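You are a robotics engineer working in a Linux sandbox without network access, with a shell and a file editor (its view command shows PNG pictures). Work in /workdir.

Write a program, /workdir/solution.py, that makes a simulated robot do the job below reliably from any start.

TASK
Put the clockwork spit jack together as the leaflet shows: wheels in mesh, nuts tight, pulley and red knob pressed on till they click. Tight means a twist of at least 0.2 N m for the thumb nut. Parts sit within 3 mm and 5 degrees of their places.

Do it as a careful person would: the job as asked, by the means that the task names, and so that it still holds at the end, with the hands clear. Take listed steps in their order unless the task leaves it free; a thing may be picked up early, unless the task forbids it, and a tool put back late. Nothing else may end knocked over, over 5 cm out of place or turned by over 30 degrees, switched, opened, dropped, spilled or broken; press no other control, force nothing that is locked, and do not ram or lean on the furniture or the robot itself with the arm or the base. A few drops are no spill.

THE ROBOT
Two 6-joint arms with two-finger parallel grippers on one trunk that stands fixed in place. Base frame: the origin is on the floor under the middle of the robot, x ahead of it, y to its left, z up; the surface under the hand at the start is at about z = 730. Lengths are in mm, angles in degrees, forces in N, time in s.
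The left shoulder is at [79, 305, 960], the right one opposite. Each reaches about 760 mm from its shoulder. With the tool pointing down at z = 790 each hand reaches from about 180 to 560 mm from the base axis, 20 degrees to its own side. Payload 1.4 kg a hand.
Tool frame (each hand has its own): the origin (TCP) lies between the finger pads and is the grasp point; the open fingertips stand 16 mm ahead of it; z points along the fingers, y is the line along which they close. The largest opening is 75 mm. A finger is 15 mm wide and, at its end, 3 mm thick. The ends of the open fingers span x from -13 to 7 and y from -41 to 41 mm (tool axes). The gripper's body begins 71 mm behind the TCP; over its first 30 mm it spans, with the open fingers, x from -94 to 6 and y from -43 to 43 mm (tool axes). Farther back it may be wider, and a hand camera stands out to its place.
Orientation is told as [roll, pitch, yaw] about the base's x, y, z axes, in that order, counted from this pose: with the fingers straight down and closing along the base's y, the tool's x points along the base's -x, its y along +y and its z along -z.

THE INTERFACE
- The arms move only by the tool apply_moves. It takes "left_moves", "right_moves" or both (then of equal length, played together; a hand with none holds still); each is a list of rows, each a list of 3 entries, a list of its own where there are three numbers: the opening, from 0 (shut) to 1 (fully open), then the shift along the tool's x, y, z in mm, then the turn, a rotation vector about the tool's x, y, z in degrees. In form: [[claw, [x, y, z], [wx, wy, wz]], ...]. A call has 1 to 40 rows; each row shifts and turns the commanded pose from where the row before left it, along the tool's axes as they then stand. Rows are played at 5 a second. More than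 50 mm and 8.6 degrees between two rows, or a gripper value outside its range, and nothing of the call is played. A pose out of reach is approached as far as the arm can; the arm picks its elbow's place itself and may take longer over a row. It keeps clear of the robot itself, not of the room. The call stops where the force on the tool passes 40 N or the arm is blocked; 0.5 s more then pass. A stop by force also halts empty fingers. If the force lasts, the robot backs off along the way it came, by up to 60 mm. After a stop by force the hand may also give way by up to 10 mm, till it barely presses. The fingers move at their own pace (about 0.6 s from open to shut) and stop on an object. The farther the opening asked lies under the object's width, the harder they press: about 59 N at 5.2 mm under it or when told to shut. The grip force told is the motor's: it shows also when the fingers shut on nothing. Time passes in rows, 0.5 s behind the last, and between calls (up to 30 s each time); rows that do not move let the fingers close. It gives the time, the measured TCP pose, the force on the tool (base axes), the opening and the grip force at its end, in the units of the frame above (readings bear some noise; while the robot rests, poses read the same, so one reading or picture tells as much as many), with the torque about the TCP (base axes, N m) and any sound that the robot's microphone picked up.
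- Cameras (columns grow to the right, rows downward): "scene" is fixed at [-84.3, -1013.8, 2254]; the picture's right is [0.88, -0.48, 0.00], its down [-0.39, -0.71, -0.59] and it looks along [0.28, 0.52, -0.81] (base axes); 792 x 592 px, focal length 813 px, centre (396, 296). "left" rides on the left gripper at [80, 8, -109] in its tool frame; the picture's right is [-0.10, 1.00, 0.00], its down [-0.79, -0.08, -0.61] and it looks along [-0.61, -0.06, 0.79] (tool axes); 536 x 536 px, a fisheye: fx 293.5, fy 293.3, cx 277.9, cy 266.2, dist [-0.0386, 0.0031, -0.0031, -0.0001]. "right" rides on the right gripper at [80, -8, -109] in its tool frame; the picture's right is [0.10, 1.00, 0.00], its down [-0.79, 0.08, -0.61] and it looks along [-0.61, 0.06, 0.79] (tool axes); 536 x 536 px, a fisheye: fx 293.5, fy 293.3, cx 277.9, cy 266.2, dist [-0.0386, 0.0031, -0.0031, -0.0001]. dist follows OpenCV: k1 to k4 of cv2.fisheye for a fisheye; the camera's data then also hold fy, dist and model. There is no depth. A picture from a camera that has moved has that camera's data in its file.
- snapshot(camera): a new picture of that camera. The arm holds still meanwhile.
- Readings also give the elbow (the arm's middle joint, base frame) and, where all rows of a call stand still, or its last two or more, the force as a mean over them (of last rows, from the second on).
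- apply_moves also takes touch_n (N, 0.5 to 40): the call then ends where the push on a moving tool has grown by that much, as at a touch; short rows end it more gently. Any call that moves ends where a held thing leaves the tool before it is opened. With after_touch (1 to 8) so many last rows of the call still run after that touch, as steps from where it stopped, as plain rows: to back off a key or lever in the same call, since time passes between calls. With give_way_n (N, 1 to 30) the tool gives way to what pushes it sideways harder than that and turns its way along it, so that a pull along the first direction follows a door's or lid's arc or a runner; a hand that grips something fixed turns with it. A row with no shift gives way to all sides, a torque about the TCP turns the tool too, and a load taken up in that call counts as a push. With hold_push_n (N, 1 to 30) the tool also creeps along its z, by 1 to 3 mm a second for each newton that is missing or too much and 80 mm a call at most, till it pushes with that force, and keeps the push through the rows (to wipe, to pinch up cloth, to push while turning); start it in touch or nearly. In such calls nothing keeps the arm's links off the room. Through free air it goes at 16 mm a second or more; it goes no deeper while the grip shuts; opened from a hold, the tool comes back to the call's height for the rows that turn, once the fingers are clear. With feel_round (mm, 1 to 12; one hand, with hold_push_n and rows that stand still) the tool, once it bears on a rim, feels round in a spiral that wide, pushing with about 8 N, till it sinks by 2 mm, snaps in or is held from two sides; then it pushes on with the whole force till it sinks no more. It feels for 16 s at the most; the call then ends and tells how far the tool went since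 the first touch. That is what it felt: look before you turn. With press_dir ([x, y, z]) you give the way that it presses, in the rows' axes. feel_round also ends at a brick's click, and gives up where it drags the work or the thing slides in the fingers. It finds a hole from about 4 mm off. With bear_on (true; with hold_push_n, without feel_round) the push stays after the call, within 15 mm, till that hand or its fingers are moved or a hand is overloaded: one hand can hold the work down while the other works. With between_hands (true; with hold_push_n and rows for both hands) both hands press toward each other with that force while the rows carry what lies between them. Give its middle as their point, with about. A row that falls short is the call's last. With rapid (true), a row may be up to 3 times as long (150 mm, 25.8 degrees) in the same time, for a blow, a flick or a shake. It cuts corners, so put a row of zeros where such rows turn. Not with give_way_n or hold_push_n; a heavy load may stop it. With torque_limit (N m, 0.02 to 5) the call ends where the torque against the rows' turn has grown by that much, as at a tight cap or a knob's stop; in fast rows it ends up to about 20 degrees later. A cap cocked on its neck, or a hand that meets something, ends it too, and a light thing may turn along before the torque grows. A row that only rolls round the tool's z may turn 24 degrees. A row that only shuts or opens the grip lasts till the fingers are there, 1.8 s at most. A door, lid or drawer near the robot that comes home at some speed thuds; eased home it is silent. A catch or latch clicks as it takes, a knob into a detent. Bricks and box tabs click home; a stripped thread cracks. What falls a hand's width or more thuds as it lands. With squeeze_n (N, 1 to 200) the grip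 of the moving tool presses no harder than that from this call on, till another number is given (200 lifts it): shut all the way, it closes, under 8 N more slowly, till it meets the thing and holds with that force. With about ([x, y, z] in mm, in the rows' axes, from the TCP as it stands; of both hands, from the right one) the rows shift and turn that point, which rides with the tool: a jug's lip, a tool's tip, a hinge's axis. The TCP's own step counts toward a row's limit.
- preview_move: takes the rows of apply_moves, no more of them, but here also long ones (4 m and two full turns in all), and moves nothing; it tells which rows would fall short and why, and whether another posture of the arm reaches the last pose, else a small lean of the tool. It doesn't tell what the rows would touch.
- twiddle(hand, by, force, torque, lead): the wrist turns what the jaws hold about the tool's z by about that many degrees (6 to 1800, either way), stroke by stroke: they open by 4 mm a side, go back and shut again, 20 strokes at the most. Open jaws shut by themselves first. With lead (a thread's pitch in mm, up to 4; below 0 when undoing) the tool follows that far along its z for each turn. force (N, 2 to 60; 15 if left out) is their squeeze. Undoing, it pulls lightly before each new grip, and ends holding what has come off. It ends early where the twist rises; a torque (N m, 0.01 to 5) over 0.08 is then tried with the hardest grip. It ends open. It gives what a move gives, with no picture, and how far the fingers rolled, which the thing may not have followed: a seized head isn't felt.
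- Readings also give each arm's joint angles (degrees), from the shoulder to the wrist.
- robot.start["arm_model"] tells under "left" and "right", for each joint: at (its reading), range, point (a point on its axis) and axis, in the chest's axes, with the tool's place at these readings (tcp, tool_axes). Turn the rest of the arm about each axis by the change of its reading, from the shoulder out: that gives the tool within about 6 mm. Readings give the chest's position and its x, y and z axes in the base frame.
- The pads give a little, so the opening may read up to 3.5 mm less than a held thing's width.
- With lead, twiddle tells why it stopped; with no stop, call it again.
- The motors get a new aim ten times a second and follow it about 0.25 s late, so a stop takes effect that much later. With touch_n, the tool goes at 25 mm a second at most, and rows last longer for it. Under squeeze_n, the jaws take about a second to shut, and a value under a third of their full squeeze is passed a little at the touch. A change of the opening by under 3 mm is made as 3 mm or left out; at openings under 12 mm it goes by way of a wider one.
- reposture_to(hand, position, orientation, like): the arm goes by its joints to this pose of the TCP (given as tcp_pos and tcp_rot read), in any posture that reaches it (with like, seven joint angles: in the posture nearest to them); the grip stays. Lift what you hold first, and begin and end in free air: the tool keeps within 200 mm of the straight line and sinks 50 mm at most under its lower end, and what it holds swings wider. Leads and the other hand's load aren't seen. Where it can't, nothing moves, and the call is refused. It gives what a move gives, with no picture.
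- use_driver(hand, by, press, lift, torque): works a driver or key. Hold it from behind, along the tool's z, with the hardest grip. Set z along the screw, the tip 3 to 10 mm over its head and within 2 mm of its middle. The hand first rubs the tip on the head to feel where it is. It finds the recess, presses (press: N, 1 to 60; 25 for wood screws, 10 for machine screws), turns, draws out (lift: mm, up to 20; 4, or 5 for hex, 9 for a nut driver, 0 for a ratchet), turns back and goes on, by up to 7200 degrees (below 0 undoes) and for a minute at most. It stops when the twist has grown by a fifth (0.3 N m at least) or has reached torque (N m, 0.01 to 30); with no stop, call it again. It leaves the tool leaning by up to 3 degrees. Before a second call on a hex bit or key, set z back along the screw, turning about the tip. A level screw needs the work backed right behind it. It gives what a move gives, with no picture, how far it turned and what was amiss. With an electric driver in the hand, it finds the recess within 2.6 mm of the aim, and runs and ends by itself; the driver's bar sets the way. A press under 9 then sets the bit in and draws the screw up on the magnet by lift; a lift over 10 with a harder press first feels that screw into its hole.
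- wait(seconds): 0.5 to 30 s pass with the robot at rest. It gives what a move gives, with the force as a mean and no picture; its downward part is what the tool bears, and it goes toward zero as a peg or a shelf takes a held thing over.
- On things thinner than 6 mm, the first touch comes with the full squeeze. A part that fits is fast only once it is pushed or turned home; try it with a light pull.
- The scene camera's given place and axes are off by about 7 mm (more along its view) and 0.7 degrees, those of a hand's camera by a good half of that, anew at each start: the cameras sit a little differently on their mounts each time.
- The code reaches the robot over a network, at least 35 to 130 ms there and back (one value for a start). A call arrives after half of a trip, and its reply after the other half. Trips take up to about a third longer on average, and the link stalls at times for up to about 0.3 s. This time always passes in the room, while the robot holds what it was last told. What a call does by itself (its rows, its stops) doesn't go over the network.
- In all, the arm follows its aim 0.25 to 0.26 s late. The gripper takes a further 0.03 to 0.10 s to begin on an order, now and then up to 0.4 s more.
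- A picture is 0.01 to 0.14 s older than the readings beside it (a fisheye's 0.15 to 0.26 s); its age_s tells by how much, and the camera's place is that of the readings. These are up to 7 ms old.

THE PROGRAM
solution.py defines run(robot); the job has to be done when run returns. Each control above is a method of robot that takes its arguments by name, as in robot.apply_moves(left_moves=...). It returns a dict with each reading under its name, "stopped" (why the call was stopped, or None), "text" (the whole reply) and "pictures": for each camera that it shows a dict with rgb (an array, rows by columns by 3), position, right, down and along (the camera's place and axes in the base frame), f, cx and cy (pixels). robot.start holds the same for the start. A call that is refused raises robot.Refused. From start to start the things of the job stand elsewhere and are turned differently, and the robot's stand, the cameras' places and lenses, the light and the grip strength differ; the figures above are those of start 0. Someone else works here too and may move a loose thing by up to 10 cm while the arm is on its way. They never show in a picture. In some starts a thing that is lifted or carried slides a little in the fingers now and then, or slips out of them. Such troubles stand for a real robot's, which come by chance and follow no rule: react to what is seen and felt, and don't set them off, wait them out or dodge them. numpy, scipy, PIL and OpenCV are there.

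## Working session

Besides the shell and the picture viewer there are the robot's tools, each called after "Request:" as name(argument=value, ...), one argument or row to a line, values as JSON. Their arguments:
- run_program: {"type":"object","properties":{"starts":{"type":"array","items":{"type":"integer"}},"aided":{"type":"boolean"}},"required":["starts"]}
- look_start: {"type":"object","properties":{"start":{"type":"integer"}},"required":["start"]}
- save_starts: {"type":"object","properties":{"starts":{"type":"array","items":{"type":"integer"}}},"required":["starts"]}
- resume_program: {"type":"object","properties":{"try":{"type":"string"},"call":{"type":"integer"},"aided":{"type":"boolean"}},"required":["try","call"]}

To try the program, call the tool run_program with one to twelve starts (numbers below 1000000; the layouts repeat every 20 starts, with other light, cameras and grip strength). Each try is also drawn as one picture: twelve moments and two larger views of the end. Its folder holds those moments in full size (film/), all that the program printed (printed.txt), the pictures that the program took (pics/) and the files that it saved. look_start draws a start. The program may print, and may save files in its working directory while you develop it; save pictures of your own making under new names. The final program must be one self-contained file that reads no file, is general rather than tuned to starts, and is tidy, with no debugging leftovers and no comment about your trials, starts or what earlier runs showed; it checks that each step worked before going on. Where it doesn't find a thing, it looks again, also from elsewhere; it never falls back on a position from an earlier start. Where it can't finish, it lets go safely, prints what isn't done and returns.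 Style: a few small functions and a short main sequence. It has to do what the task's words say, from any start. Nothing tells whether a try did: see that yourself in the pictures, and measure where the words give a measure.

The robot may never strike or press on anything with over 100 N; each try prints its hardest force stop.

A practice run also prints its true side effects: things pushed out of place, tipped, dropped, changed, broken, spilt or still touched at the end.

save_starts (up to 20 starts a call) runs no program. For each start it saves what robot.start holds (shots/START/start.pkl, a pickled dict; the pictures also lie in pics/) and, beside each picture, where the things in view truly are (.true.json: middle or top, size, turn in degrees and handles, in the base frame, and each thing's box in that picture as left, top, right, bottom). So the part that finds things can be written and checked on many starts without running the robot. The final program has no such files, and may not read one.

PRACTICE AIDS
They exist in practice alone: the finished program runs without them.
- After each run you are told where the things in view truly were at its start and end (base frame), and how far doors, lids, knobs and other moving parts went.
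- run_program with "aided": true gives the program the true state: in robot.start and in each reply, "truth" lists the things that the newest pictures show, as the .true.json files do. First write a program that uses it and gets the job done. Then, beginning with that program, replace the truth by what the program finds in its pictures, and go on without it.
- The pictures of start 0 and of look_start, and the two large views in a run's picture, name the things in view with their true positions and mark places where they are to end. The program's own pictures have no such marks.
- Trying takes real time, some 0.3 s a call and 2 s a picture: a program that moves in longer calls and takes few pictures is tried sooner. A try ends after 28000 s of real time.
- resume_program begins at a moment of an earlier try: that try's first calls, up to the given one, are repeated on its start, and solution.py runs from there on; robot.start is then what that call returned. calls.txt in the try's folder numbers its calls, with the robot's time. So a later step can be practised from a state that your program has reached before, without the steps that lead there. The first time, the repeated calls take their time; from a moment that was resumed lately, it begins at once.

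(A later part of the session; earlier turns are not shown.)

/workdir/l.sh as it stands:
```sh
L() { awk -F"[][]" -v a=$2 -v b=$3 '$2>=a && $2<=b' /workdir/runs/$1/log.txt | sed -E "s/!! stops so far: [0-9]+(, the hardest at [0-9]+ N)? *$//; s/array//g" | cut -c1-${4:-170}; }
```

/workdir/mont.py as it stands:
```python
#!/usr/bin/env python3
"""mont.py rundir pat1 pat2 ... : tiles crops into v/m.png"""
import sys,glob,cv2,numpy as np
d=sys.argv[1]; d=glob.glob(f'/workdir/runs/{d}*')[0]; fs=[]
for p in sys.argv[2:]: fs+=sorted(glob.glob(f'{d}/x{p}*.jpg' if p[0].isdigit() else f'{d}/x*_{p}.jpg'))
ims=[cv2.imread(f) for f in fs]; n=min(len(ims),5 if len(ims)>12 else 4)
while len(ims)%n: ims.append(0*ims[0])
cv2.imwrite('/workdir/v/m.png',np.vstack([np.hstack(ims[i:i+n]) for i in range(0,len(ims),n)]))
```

```bash
cd /workdir && cat src/75_seat.py src/70_handle.py
```

```text
# ---------------------------------------------------------------- putting parts on their pegs

PRESSED = pulley, knob
HOME = 2.7     # a part that comes this near to its height is down
TIGHT = 0.42   # the twist on a nut to go for, with the wrist's friction


def seat_pose(frame_pose, seat, yaw=0.0):
    return frame_pose @ pose([*seat.at, seat.height], turn(UP, yaw))


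def seat_stop(bench, seat):
    poses = np.concatenate([seat_pose(bench.frame.T, seat, yaw) @ seat.kind.twins for yaw in seat.yaws])
    return Stop(poses, 0.0, bench.relief().rise(seat.kind.shape, poses[0]), True)


def jack_in(bench, view, without=None):
    """The frame's pose as one view shows it; a part to do without counts only as being in the way."""
    jack, blockers = bench.jack(without), [without.body] if without else []
    trust = trust_about(bench.frame.T, view.T, [1.5, 1.5, 1.5, 0.3, 0.3, 0.3])
    spread = np.linalg.inv(trust) + np.diag(np.square([5, 5, 0, 0, 0, 3]))
    T, share, _ = fit(jack, bench.frame.T, [view], np.linalg.inv(spread), (6, 4, 3, 2, 1.5, 1, 1, 0.7, 0.7), blockers)
    say('jack', round(share, 2), gap(T, bench.frame.T))
    snap(view, bench.frame.middle, 130, [(jack, T), *blockers], f'jack {share:.2f}')
    if share < 0.32:
        bench.frame.sure = False
        raise Stuck("the frame isn't where it was")
    return T


def follow_jack(bench, view, without=None):
    """Takes over where a view shows the jack to stand, but not how aslant; gives the pose as seen."""
    seen = jack_in(bench, view, without)
    bench.move_jack(nudged(bench.frame.T, gap(seen, bench.frame.T) * [1, 1, 1, 0, 0, 1]))
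    return seen


def height_over(bench, thing, views):
    """How much higher a part on the jack sits than it should, the share of its edges that the views show there, and its pose."""
    for view in views:
        view.T = bench.frame.T @ inverse(jack_in(bench, view, thing)) @ view.T
    bodies, spread = bench.bodies_near(thing.middle, thing), np.array([0.7, 0.7, 1.5, 0.7, 0.7, 3])
    fits = [fit(thing.shape, raised(thing.T, height), views, spread, (2, 1.5, 1, 0.7), bodies) for height in range(0, 13, 3)]
    T, share, _ = max(fits, key=lambda found: found[1] * (1.3 if (found[0] - thing.T)[2, 3] < HOME else 1))
    say('height', thing.kind.name, len(views), [(round(f[1], 2), (f[0] - thing.T)[2, 3].round(1)) for f in fits], gap(T, thing.T))
    snap(views[0], thing.middle, thing.shape.radius + 25, [(thing.shape, T)], f'seated {share:.2f}')
    return carry(T - thing.T, thing.shape.corners)[:, 2].max(), share, T


def check_seat(bench, thing, views):
    """Makes sure that a part sits where it is taken to, looking again where the views leave doubt; a nut is taken to be as high as it is seen."""
    height, share, T = height_over(bench, thing, views) if views else (0, 0, None)
    if height > HOME - 0.5 or share < 0.3:
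        height, share, T = height_over(bench, thing, look_round(bench, thing.middle, 170))
    if share < 0.2:
        bench.things.remove(thing)
        bench.lost[thing.kind] = thing.middle
        raise Stuck(f"the {thing.kind.name} isn't on its peg")
    if not thing.clicked if thing.kind in PRESSED else height > HOME:
        thing.T, thing.sure, thing.seat = T, True, thing.seat if thing.kind is nut else None
        raise Stuck(f"the {thing.kind.name} sits too high")


def hover(bench, arm, seat):
    """Hangs a held part over its peg and measures both; gives the pose that it is to end in."""
    stop, goal = next_stop(bench, arm, [seat_stop(bench, seat)])
    place = inverse(bench.frame.T) @ goal
    bench.go(arm, eased(arm, raised(goal, stop.rise + 6) @ inverse(arm.held)))
    view = arm.look()
    in_hand(arm, view)
    arm.thing.T = arm.part
    return seat.kind.nearest(follow_jack(bench, view, arm.thing) @ place, arm.part)


def tap_in(arm, seat, goal):
    """Taps a part on its peg's tip, each time at the likeliest place, till it slips over it; gives its offset from the goal then."""
    tip, errors = raised(goal, seat.lead), np.stack(np.meshgrid(*[np.arange(-6, 6.1, 0.5)] * 3, indexing="ij"), -1)
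    along = errors @ unit(tip[:3, 3] - (arm.tool() @ arm.mount())[:3, 3])    # a camera errs most along its line of sight
    odds = (1 + ((errors ** 2).sum(-1) - along ** 2) / 6 + along ** 2 / 24) ** -3.5
    aside = 0.0
    for _ in range(round(20 / seat.catch ** 2) + 8):
        rim = (odds * errors[..., 2]).sum() / odds.sum()
        wish = errors[:, :, 0, :2].reshape(-1, 2)[cv2.GaussianBlur(odds.sum(2), (0, 0), 2).argmax()] + aside
        steer(arm, tip, [*wish, rim + 4])
        arm.settle(pose([*wish, rim + 3]) @ tip @ inverse(arm.held), 1.0, arm.held[:3, 3], 2)
        at = steer(arm, tip, [*wish, rim - 5], 2)
        if at[2] < rim - 1.5:
            at = steer(arm, tip, [*at[:2], rim - 9], 2)
        caught, below = 0.9 * np.exp(-((errors - at)[..., :2] ** 2).sum(-1) ** 2 / seat.catch ** 4) + 0.003, errors[..., 2] - at[2]
        inside = odds * caught * (1 + (np.minimum(below, 7) - seat.sink) ** 2 / 3) ** -3
        if np.linalg.norm(at[:2] - wish) > 9:
            break
        odds = odds * (1 - caught) * (1 + below ** 2 / 3) ** -3
        say('tap', wish, round(rim, 1), at, arm.force, (inside.sum() / odds.sum()).round(2))
        if inside.sum() > 4 * odds.sum():
            return at + seat.lead * UP
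        aside = 2.5 * (inside.sum() > 0.5 * odds.sum() and not aside)    # where it may be in, a tap beside the hole tells the tip's height
        odds += inside
    raise Stuck(f"the {seat.kind.name} doesn't find its peg")


def slide_home(arm, goal, at):
    """Lowers a part along its peg; where it catches, a toothed one is turned to and fro and any other shifted."""
    kind = arm.thing.kind
    toothed = kind in (large_wheel, small_wheel, fly)
    for k in range(13):
        twist = (-1) ** k * ((k + 1) // 2 % 3) * (8 if toothed else {bridge: 1.5, ratchet: 4, key: 4}.get(kind, 0))
        aside, turned = turn(UP, 135 * k)[:2, 0] * min(2 * k, 4) * (not toothed), goal @ pose(R=turn(UP, twist))
        for height in np.r_[np.arange(at[2] - (12 if k == 0 else 5), 6, -12), -4 if k == 0 else -2]:
            at = steer(arm, turned, [*0.7 * at[:2] + aside, height])
            say('slide', twist, aside, round(height), at, gap(arm.part, goal)[3:], arm.force)
            if at[2] > height + 4:
                break
        if np.linalg.norm(at[:2]) > 12 or at[2] < HOME and (k > 2 or kind is not bridge):
            break
    if np.linalg.norm(at[:2]) > 12 or at[2] > 11:    # from less high it may still drop home once it is let go
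        raise Stuck(f"the {kind.name} doesn't go home")


def press_home(arm, goal, at):
    """Presses a part on, harder and harder, till it clicks."""
    for arm.push in range(6, 31, 3):
        at = steer(arm, goal, at - UP)
        say('press', arm.push, at, arm.force)
        if arm.thing.clicked:
            return
    raise Stuck(f"the {arm.thing.kind.name} doesn't click")


def mount(bench, arm, seat):
    """Puts the part in a hand on its seat; a nut only on top of its thread."""
    thing, goal = arm.thing, hover(bench, arm, seat)
    with suppress(Slipped):    # over its peg it may well drop home
        at = tap_in(arm, seat, goal)
        if seat.kind in PRESSED:
            press_home(arm, goal, at)
        elif seat.kind is not nut:
            slide_home(arm, goal, at)
    say('end', gap(arm.part, goal))
    yaw = heading((inverse(bench.frame.T) @ arm.part)[:3, 0]) if len(seat.yaws) > 1 else seat.yaws[0]
    let_go(bench, arm, raised(seat_pose(bench.frame.T, seat, yaw), (seat.lead - seat.sink) * (seat.kind is nut)))
    thing.seat = seat
    check_seat(bench, thing, [arm.look()])
    return thing


def sweep(bench, arm, thing):
    """The longest run of free tool poses that grip a nut and go clockwise round it, 8 degrees apart."""
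    grip, turns = pose([0, 0, 22], FINGERS_DOWN), np.arange(0, 720, 8)
    poses = np.array([thing.T @ pose(R=turn(UP, -angle)) @ grip for angle in turns])
    free = (arm.ease(poses) > 5) & (bench.relief(without=thing).hand_room(poses, 36) > 1.0)
    ends = np.flatnonzero(np.diff(np.r_[0, free, 0])).reshape(-1, 2)
    first, last = ends[np.diff(ends).argmax()] if len(ends) else (0, 0)
    return poses[first:min(last, first + 30)]


def twist_on(arm, thing):
    """The torque about a nut's axis that the hand bears."""
    return arm.torque[2] + np.cross(arm.tool()[:3, 3] - thing.T[:3, 3], arm.force)[2] / 1000


def regrip(arm, poses, squeeze):
    """Turns the open hand back through the poses and shuts it at the first."""
    here = np.argmin([np.linalg.norm(arm.solve(T) - arm.joints) for T in poses])
    arm.follow([arm.solve(T) for T in poses[here::-1]], free=True)
    if np.linalg.norm(arm.settle(poses[0], 1.5, tries=2)) > 6:
        raise Stuck("the fingers don't get round the nut")
    arm.grip(0, squeeze_n=squeeze)
    if abs(arm.width - 24.5) > 3.5:
        raise Stuck("the fingers missed the nut")


def ease_off(arm):
    arm.relax()
    arm.grip(35)


def tighten(arm, thing, poses):
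    """Turns a nut on by small steps, feeling the twist; tells whether it is tight."""
    regrip(arm, poses, 60)
    twists = []
    for angle in range(4, min(8 * len(poses), 81), 4):
        arm.follow([arm.solve(nudged(poses[0], np.r_[0, 0, 0, -angle * UP], thing.T[:3, 3]))])
        twists.append(twist_on(arm, thing))
        if twists[-1] > TIGHT:
            break
    say('tighten', np.round(twists, 2).tolist())
    ease_off(arm)
    return min(twists[-2:]) > 0.75 * TIGHT


def screw_down(bench, thing):
    """Spins a nut down its thread, stroke by stroke, and tightens it."""
    arm = max(bench.arms, key=lambda arm: len(sweep(bench, arm, thing)) - np.linalg.norm(arm.tool()[:3, 3] - thing.middle) / 100)
    if len(poses := sweep(bench, arm, thing)) < 6:
        raise Stuck("there is no room to turn a nut")
    bench.go(arm, raised(poses[len(poses) // 2], 30), 35)
    follow_jack(bench, arm.look())
    poses, turned, home = sweep(bench, arm, thing), 0, seat_pose(bench.frame.T, thing.seat)
    arm.settle(raised(poses[len(poses) // 2], 15), 1.5)
    arm.move(poses[len(poses) // 2], 4)
    while turned < 9 * 360:
        regrip(arm, poses, 25)
        stopped = arm.follow([arm.solve(raised(T, -1.5 * (turned < 360) - k / 45)) for k, T in enumerate(poses)], torque_limit=0.15)
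        stroke = 8 * np.argmin([np.linalg.norm(arm.solve(T) - arm.joints) for T in poses]) + 8
        say('stroke', turned, stroke, stopped, (arm.tool() - poses[0])[:3, 3], arm.force, twist_on(arm, thing).round(2))
        ease_off(arm)
        turned += stroke
        thing.T = raised(thing.T, -min(stroke / 360, (thing.T - home)[2, 3]))
        poses = sweep(bench, arm, thing)
        likely = stopped and (stroke < 40 or (thing.T - home)[2, 3] < 2.5)
        if (likely or turned > 7 * 360) and tighten(arm, thing, poses):
            thing.T = home
            arm.move(raised(arm.tool(), 30), 6)
            return check_seat(bench, thing, [arm.look()])
    arm.move(raised(arm.tool(), 30), 6)
    height, _, T = height_over(bench, thing, look_round(bench, thing.middle, 170))
    if height > 4.5:
        thing.T, thing.sure, thing.seat = T, False, None
    raise Stuck("a nut doesn't come tight")
# ---------------------------------------------------------------- picking up and putting down

IN_HAND = np.array([2.0, 0.5, 1.0, 0.7, 1.5, 1.0])    # doubts on a held part's pose, in the tool's axes
SLID = np.array([3.0, 0.5, 3.0, 0.7, 6.0, 1.0])


def between_pads(held, grasp):
    """A part's pose in the tool's axes once the pads have squared it."""
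    held = pose(R=swing(held[:3, :3] @ grasp.T[:3, 1], np.array([0, 1.0, 0]))) @ held
    return pose([0, -carry(held, grasp.T[:3, 3])[1], 0]) @ held


def in_hand(arm, view):
    """Measures how a part lies in the fingers, where it may have slid."""
    kind, tool, expected = arm.thing.kind, arm.tool(), arm.part
    clue = Evidence(view, carry(expected, kind.shape.middle), (), cell_for(kind))
    slides = np.array(list(product(range(-6, 7, 2), range(-8, 13, 2), range(-18, 19, 6))))
    poses = np.array([tool @ pose([x, 0, z], turn([0, 1, 0], tilt)) @ arm.held for x, z, tilt in slides])
    slid = poses[np.argmax(clue.support(kind, poses)[:, SHIFT, SHIFT] * (1 - np.linalg.norm(slides / [60, 100, 150], axis=1)))]
    tried = []
    for guess, spread, usual in (expected, IN_HAND, 1.8), (slid, SLID, 1):
        T, share, _ = fit(kind.shape, guess, [view], trust_about(guess, tool, spread))
        tried.append((usual * (share * max(clue.support(kind, T[None])[0, SHIFT, SHIFT], 0) + 25), T))
    say('in hand', *[(round(m / u - 25), gap(inverse(tool) @ T, arm.held)) for (m, T), u in zip(tried, (1.8, 1))], 'SLID' * int(tried[1][0] > tried[0][0]))
    T = max(tried, key=lambda pair: pair[0])[1]
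    snap(view, carry(T, kind.shape.middle), kind.shape.radius + 20, [(kind.shape, T)], 'hand')
    arm.held = inverse(tool) @ T


def approach(bench, arm, thing, grasp):
    """Brings the open hand over a part and makes sure of its pose."""
    tool = arm.wish = thing.T @ grasp.T
    rise = max(25, carry(thing.T, thing.shape.corners)[:, 2].max() + 8 - carry(tool, fingers(0).corners)[:, 2].min())
    bench.go(arm, eased(arm, raised(tool, rise)), bench.relief().opening_at(tool, grasp.width))
    view = arm.look()
    merit, T = confirm(bench, thing, [view])
    say('approach', thing.kind.name, arm.side, round(merit), T is not None and gap(T, thing.T), grasp.width, grasp.T[:3, 3], grasp.T[:3, 2])
    snap(view, thing.middle, thing.shape.radius + 25, [(thing.shape, thing.T if T is None else T)], f'pick {merit:.0f}')
    if merit < LIKELY / 2 or thing.kind.apart(T, thing.T)[0] > max(6, thing.shape.radius / 10):
        thing.sure = False
        raise Stuck(f"the {thing.kind.name} isn't where it was")
    thing.T = T


def pick(bench, arm, thing, grasp):
    """Takes a part up till it hangs clear."""
    approach(bench, arm, thing, grasp)
    tool, thing.sure = eased(arm, thing.T @ grasp.T, drawn=0), False
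    if thing is bench.frame or footing(bench.frame.T, thing.middle) > 0:
        thing.origin = thing.T
    beside = eased(arm, bench.relief().way_in(tool, arm.width), drawn=0)
    say('way in', (beside - tool)[:3, 3])
    arm.move(raised(beside, 14), 8)
    if np.linalg.norm(arm.settle(raised(beside, 12), 1.5)) > 8 or arm.move(beside, 4) or np.linalg.norm(arm.settle(tool, 1.5, tries=3)) > 5:
        say('at', (tool - arm.tool())[:3, 3], arm.bias)
        raise Stuck(f"the fingers don't get round the {thing.kind.name}")
    say('at', (tool - arm.tool())[:3, 3], arm.bias)
    arm.grip(0, squeeze_n=60)
    if abs(arm.width + 1.5 - grasp.width) > 3.5:
        raise Stuck(f"the fingers missed the {thing.kind.name}")
    bench.things.remove(thing)
    arm.thing, arm.held, thing.clicked = thing, between_pads(inverse(arm.tool()) @ thing.T, grasp), False
    if thing is not bench.frame:    # which is too heavy to be held still at arm's length
        arm.move(eased(arm, raised(tool, bench.relief().rise(*thing.body))), 6)
        in_hand(arm, arm.look())


def steer(arm, goal, offset, step=3.0):
    """Moves a held part toward an offset from a pose; gives the offset that it gets to."""
    arm.move(pose(offset) @ goal @ inverse(arm.held), step)
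    return (arm.part - goal)[:3, 3]


def withdraw(bench, arm, rise):
    """Opens the fingers, draws them out from under whatever overhangs them, and lifts the hand."""
    arm.grip(bench.relief().opening_at(arm.tool(), arm.width + 1.5))
    if arm.tool()[2, 2] > -0.8 and bench.relief().hand_room(arm.tool()[None], arm.width)[0] < -3:
        arm.move(eased(arm, pose(-12 * unit(arm.tool()[:3, 2] * [1, 1, 0])) @ arm.tool()), 3)
        arm.move(eased(arm, arm.tool() @ pose([0, 0, -20])), 6)
    arm.move(eased(arm, raised(arm.tool(), rise)), 6)


def let_go(bench, arm, T):
    """Eases off and leaves a part, which is taken to be at this pose."""
    thing, arm.thing = arm.thing, None
    arm.relax()
    thing.T = T
    bench.things.append(thing)
    withdraw(bench, arm, max(25, carry(T, thing.shape.corners)[:, 2].max() + 6 - carry(arm.tool(), fingers(0).corners)[:, 2].min()))


def put_down(bench, arm, end):
    """Sets a held part down on the table or the mat."""
    bench.go(arm, raised(end, 20) @ inverse(arm.held))
    in_hand(arm, arm.look())
    end = arm.thing.kind.nearest(end, arm.part)
    steer(arm, end, 8 * UP, 5)
    at = steer(arm, end, -3 * UP, 2)
    if at[2] < -1.5 or arm.force[2] < 1:
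        at = steer(arm, end, [*at[:2], at[2] - 4], 2)
    say('down', gap(arm.part, end), arm.force)
    arm.thing.sure = upright(end, 2)
    let_go(bench, arm, pose([*at[:2], 0]) @ end)


def fetch(bench, choose, goal):
    """Takes up a part, if need be by way of other places, so that it can be put at the goal; gives the arm that holds it."""
    for _ in range(5):
        thing = choose()
        if not thing.sure:
            inspect(bench, thing)
        arm, grasp, stops = plan(bench, thing, goal)
        pick(bench, arm, thing, grasp)
        stop, end = next_stop(bench, arm, stops)
        if stop is goal:
            return arm
        put_down(bench, arm, end)
    raise Stuck(f"the {thing.kind.name} doesn't come to lie right")


def unload(bench, arm):
    """Leaves a hand empty and in free air; what it holds goes to a free spot, or back where it came from."""
    thing, arm.push = arm.thing, 0.0
    if thing and arm.width > 1.2:
        with suppress(Stuck):
            arm.move(eased(arm, raised(arm.tool(), bench.relief().rise(thing.shape, arm.part))), 6)
            thing.T = arm.part
            homes = [Stop(thing.origin @ thing.kind.twins, REGRASP, 25, False)] if thing.origin is not None else []
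            put_down(bench, arm, next_stop(bench, arm, [*rests(bench, thing, free_spots(bench, thing), True), *homes])[1])
    if arm.thing and arm.width > 1.2:    # for want of a better place it is lowered till it touches
        with suppress(Stuck):
            arm.move(eased(arm, raised(arm.tool(), TABLE_TOP - carry(arm.part, thing.shape.corners)[:, 2].min())), 5, touch_n=6)
    if arm.thing is bench.frame:
        thing.T = level(arm.part, MAT_TOP)
        bench.things.append(thing)
    elif arm.thing:
        bench.lost[thing.kind] = arm.tool()[:3, 3]
    if thing:
        thing.sure, arm.thing = False, None
    if arm.claw == 0 or bench.relief().hand_room(arm.tool()[None], arm.width)[0] < 8:
        arm.relax()
        withdraw(bench, arm, 40)


def recover(bench):
    """After a mishap: empties the hands, shuns the pose that failed, and makes sure of the frame and of what was lost."""
    for arm in bench.arms:
        arm.shunned, arm.wish = arm.shunned + [arm.wish] * (arm.wish is not None), None
        unload(bench, arm)
        arm.wish = None
    if not bench.frame.sure:
        find_jack(bench)
    find_missing(bench, list(bench.lost))
```

```bash
cd /workdir && . ./l.sh; L 045_start26 195 330 220 | grep -E "##|!!" | grep -v review; ls runs/045_start26/*.jpg | tail -30; python3 mont.py 045_start26 0215 0330
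```

```text
[202] ## jack 0.64 [-0.  -1.1 -0.2 -0.1 -0.  -0.1]
[202] ## jack 0.63 [-2.6  1.1 -1.4  0.1  0.1 -0.2]
[202] ## jack 0.64 [ 1.   0.3 -1.3  0.   0.1 -0.1]
[202] ## jack 0.71 [-1.1 -0.2 -1.2  0.  -0.1 -0.1]
[202] ## height spring barrel 4 [(0.45, 0.7), (0.44, 0.9), (0.32, 1.9), (0.26, 6.4), (0.16, 9.7)] [-0.2 -0.2  0.7 -0.2 -0.  -1.4]
[202] ## ===== s1 clock 470.8 cpu 97 MB 327 04:51
[202] ## plan large wheel 0 cost 1.2 0.3 1
[205] ## approach large wheel left 162 [-0.2 -0.  -0.1 -0.   0.1 -0. ] 15.6 [-1.3  0.  51.9] [ 0.2  0.  -1. ]
[205] ## way in [0. 0. 0.]
[207] ## at [0.6 0.  0.8] [-0.   0.  -0.3  0.3 -0.1 -0. ]
[210] ## in hand (82, ([ 0.2, -0. , -0.4, -0. ,  0.7, -0. ])) (80, ([ 0.4, -0. , -0.6,  0. ,  0.9,  0. ])) 
[210] ## next True 0.3 0
[210] ## next True 0.3 0
[213] ## in hand (43, ([ 0.3, -0.1, -0.1,  0.1,  0.2, -0.1])) (40, ([ 0.1, -0.2, -0.2,  0.2, -0.1, -0.1])) 
[213] ## jack 0.6 [-0.1  0.3 -1.1  0.2 -0.1 -0.1]
[216] ## tap [0. 0.] 0.0 [-0.1  0.3 -9.6] [-0.4  0.1 -0.3] 2563.39
[217] ## slide 0 [0. 0.] 24 [ 0.2  0.3 22.7] [ 0.3  0.2 -0.1] [0.8 0.7 0. ]
[218] ## slide 0 [0. 0.] 12 [ 0.3  0.3 10.9] [ 0.3  0.3 -0.1] [-0.3  1.3  0.7]
[219] ## slide 0 [0. 0.] -4 [ 0.4  0.1 -0.6] [ 0.2  0.1 -0. ] [0.8 0.8 3.2]
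[219] ## end [ 0.4  0.1 -0.6  0.2  0.1 -0. ]
[223] ## jack 0.6 [ 0.1 -0.8  0.2  0.1  0.  -0.1]
[223] ## height large wheel 1 [(0.37, 0.1), (0.38, 0.7), (0.18, 5.0), (0.14, 8.4), (0.1, 12.3)] [ 0.1  0.3  0.7 -0.1  0.2 -0.2]
[223] ## ===== s2 clock 507.9 cpu 99 MB 328 04:51
[223] ## plan small wheel 0 cost 1.4 2.8 1
[226] ## approach small wheel left 55 [-1.2 -0.4 -0.1 -0.   0.   0. ] 15.6 [-1.9  0.  58.3] [ 0.5  0.  -0.9]
[226] ## way in [0. 0. 0.]
[228] ## at [0.8 0.8 1.8] [ 0.1 -0.1 -0.1  0.  -0.   0. ]
[231] ## in hand (47, ([-0.5, -0.8, -0.2,  0.4,  0.6, -0.6])) (41, ([-0.2, -0.7, -1. ,  0.4,  0.5, -0.6])) 
[231] ## next True 3.1 0
[231] ## next True 3.1 0
[235] ## in hand (25, ([ 0.6,  0.3, -0.4, -0.1,  0.7,  0. ])) (22, ([ 0.9,  0.4, -2.3, -0.4, -4. ,  0.4])) 
[235] ## jack 0.52 [ 0.8 -0.3 -0.1  0.1 -0.  -0.1]
[238] ## tap [0. 0.] 0.0 [  0.1   0.1 -10.3] [ 0.2  0.6 -0.5] 5608.91
[239] ## slide 0 [0. 0.] 24 [ 0.1  0.3 23.9] [ 0.1 -0.1 -0. ] [-0.2 -0.6  0.5]
[240] ## slide 0 [0. 0.] 12 [-0.2 -0.  11.3] [-0.   0.2 -0. ] [-0.6  1.1  0.4]
[241] ## slide 0 [0. 0.] -4 [ 0.1 -0.4  1.2] [-0.3 -0.   0.2] [0.6 0.7 7.2]
[241] ## end [ 0.1 -0.4  1.2 -0.3 -0.   0.2]
[245] ## jack 0.45 [ 0.1 -0.8  0.5 -0.  -0.2 -0.1]
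[245] ## height small wheel 1 [(0.33, 0.5), (0.27, 1.4), (0.19, 5.4), (0.15, 9.1), (0.13, 11.5)] [-0.2 -0.2  0.5 -0.1 -0.2 -0.5]
[245] ## ===== s3 clock 549.9 cpu 101 MB 332 04:52
[245] ## plan fly 0 cost 1.3 0.4 1
[248] ## approach fly left 84 [ 0.5  0.3 -0.  -0.   0.  -0.5] 12.4 [-1.3  0.  62.4] [ 0.2  0.  -1. ]
[248] ## way in [0. 0. 0.]
[250] ## at [1.1 0.6 1.3] [-0.  -0.2  0.1  0.  -0.  -0.1]
[253] ## in hand (53, ([-0.7,  0.6,  0.2, -0.5, -0.3, -0.2])) (52, ([-0.9,  0.6,  0.6, -0.6, -0.2, -0.3])) 
[253] ## next True 0.5 0
[253] ## next True 0.5 0
[257] ## in hand (23, ([ 0.6, -0.2, -0.3, -0.1,  0.4, -0.3])) (21, ([ 1.1, -0.2, -1.2, -0.1,  0.6, -0.2])) 
[257] ## jack 0.63 [-0.5  0.1  0.6  0.2 -0.   0.1]
[260] ## tap [0. 0.] -0.0 [-0.1 -0.4 -8. ] [-0.6  0.6 -0.1] 300.61
[261] ## slide 0 [0. 0.] 26 [-0.1 -0.2 25.1] [0.1 0.2 0.1] [ 0.3  1.  -0.2]
[262] ## slide 0 [0. 0.] 14 [-0.1 -0.2 13.5] [-0.1  0.1  0.1] [ 0.4 -0.3  0.5]
[263] ## slide 0 [0. 0.] -4 [-0.2 -0.3  2.6] [-0.1  0.1  0. ] [0.2 0.8 5.4]
[263] ## end [-0.2 -0.3  2.6 -0.1  0.1  0. ]
[267] ## jack 0.59 [-0.1  0.3 -0.1  0.2 -0.  -0. ]
[267] ## height fly 1 [(0.19, -0.2), (0.24, 3.8), (0.28, 5.1), (0.22, 8.0), (0.16, 11.6)] [-0.3  0.2  5.1 -0.2 -0.   0.1]
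[282] ## jack 0.59 [-0.6  2.1  1.1  0.2  0.  -0.1]
[282] ## jack 0.56 [ 0.3  1.3  0.5 -0.1  0.3  0. ]
[282] ## jack 0.6 [-0.5  2.3  0.9  0.1  0.  -0. ]
[282] ## jack 0.49 [ 0.4  0.9  1.2 -0.  -0.  -0.1]
[282] ## height fly 4 [(0.27, 3.3), (0.28, 3.9), (0.28, 4.5), (0.19, 7.1), (0.14, 13.6)] [-0.   0.2  4.5  0.5  0.1  0. ]
[282] ## TROUBLE the fly sits too high
[282] ## plan fly 1 cost 1.3 0.3 1
[285] ## approach fly right 0 False 12.4 [-1.3  0.  62.4] [ 0.2  0.  -1. ]
[285] ## TROUBLE the fly isn't where it was
[298] ## inspect fly 5 ((1.3137204703808743, 2.625449947309944), 0)
[298] ## TROUBLE the fly isn't where it was
runs/045_start26/x0174_jack.jpg
runs/045_start26/x0189_jack.jpg
runs/045_start26/x0189_seated.jpg
runs/045_start26/x0202_jack.jpg
runs/045_start26/x0202_seated.jpg
runs/045_start26/x0205_pick.jpg
runs/045_start26/x0210_hand.jpg
runs/045_start26/x0213_hand.jpg
runs/045_start26/x0213_jack.jpg
runs/045_start26/x0223_jack.jpg
runs/045_start26/x0223_seated.jpg
runs/045_start26/x0226_pick.jpg
runs/045_start26/x0231_hand.jpg
runs/045_start26/x0235_hand.jpg
runs/045_start26/x0235_jack.jpg
runs/045_start26/x0245_jack.jpg
runs/045_start26/x0245_seated.jpg
runs/045_start26/x0248_pick.jpg
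runs/045_start26/x0253_hand.jpg
runs/045_start26/x0257_hand.jpg
runs/045_start26/x0257_jack.jpg
runs/045_start26/x0267_jack.jpg
runs/045_start26/x0267_seated.jpg
runs/045_start26/x0282_jack.jpg
runs/045_start26/x0282_seated.jpg
runs/045_start26/x0285_pick.jpg
runs/045_start26/x0298_inspect.jpg
runs/045_start26/x0451_inspect.jpg
runs/045_start26/x0454_pick.jpg
runs/045_start26/x0477_inspect.jpgTraceback (most recent call last):
  File "/workdir/mont.py", line 7, in <module>
    while len(ims)%n: ims.append(0*ims[0])
          ~~~~~~~~^~
ZeroDivisionError: integer modulo by zero
```

View /workdir/v/m.png

```text
The path /workdir/v/m.png does not exist. Please provide a valid path.
```

```bash
cd /workdir && cat mont.py; python3 mont.py 045_start26 0245 0257 0267 0282 0285 0298 0451 0454 0477
```

```text
#!/usr/bin/env python3
"""mont.py rundir pat1 pat2 ... : tiles crops into v/m.png"""
import sys,glob,cv2,numpy as np
d=sys.argv[1]; d=glob.glob(f'/workdir/runs/{d}*')[0]; fs=[]
for p in sys.argv[2:]: fs+=sorted(glob.glob(f'{d}/x{p}*.jpg' if p[0].isdigit() else f'{d}/x*_{p}.jpg'))
ims=[cv2.imread(f) for f in fs]; n=min(len(ims),5 if len(ims)>12 else 4)
while len(ims)%n: ims.append(0*ims[0])
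cv2.imwrite('/workdir/v/m.png',np.vstack([np.hstack(ims[i:i+n]) for i in range(0,len(ims),n)]))
```

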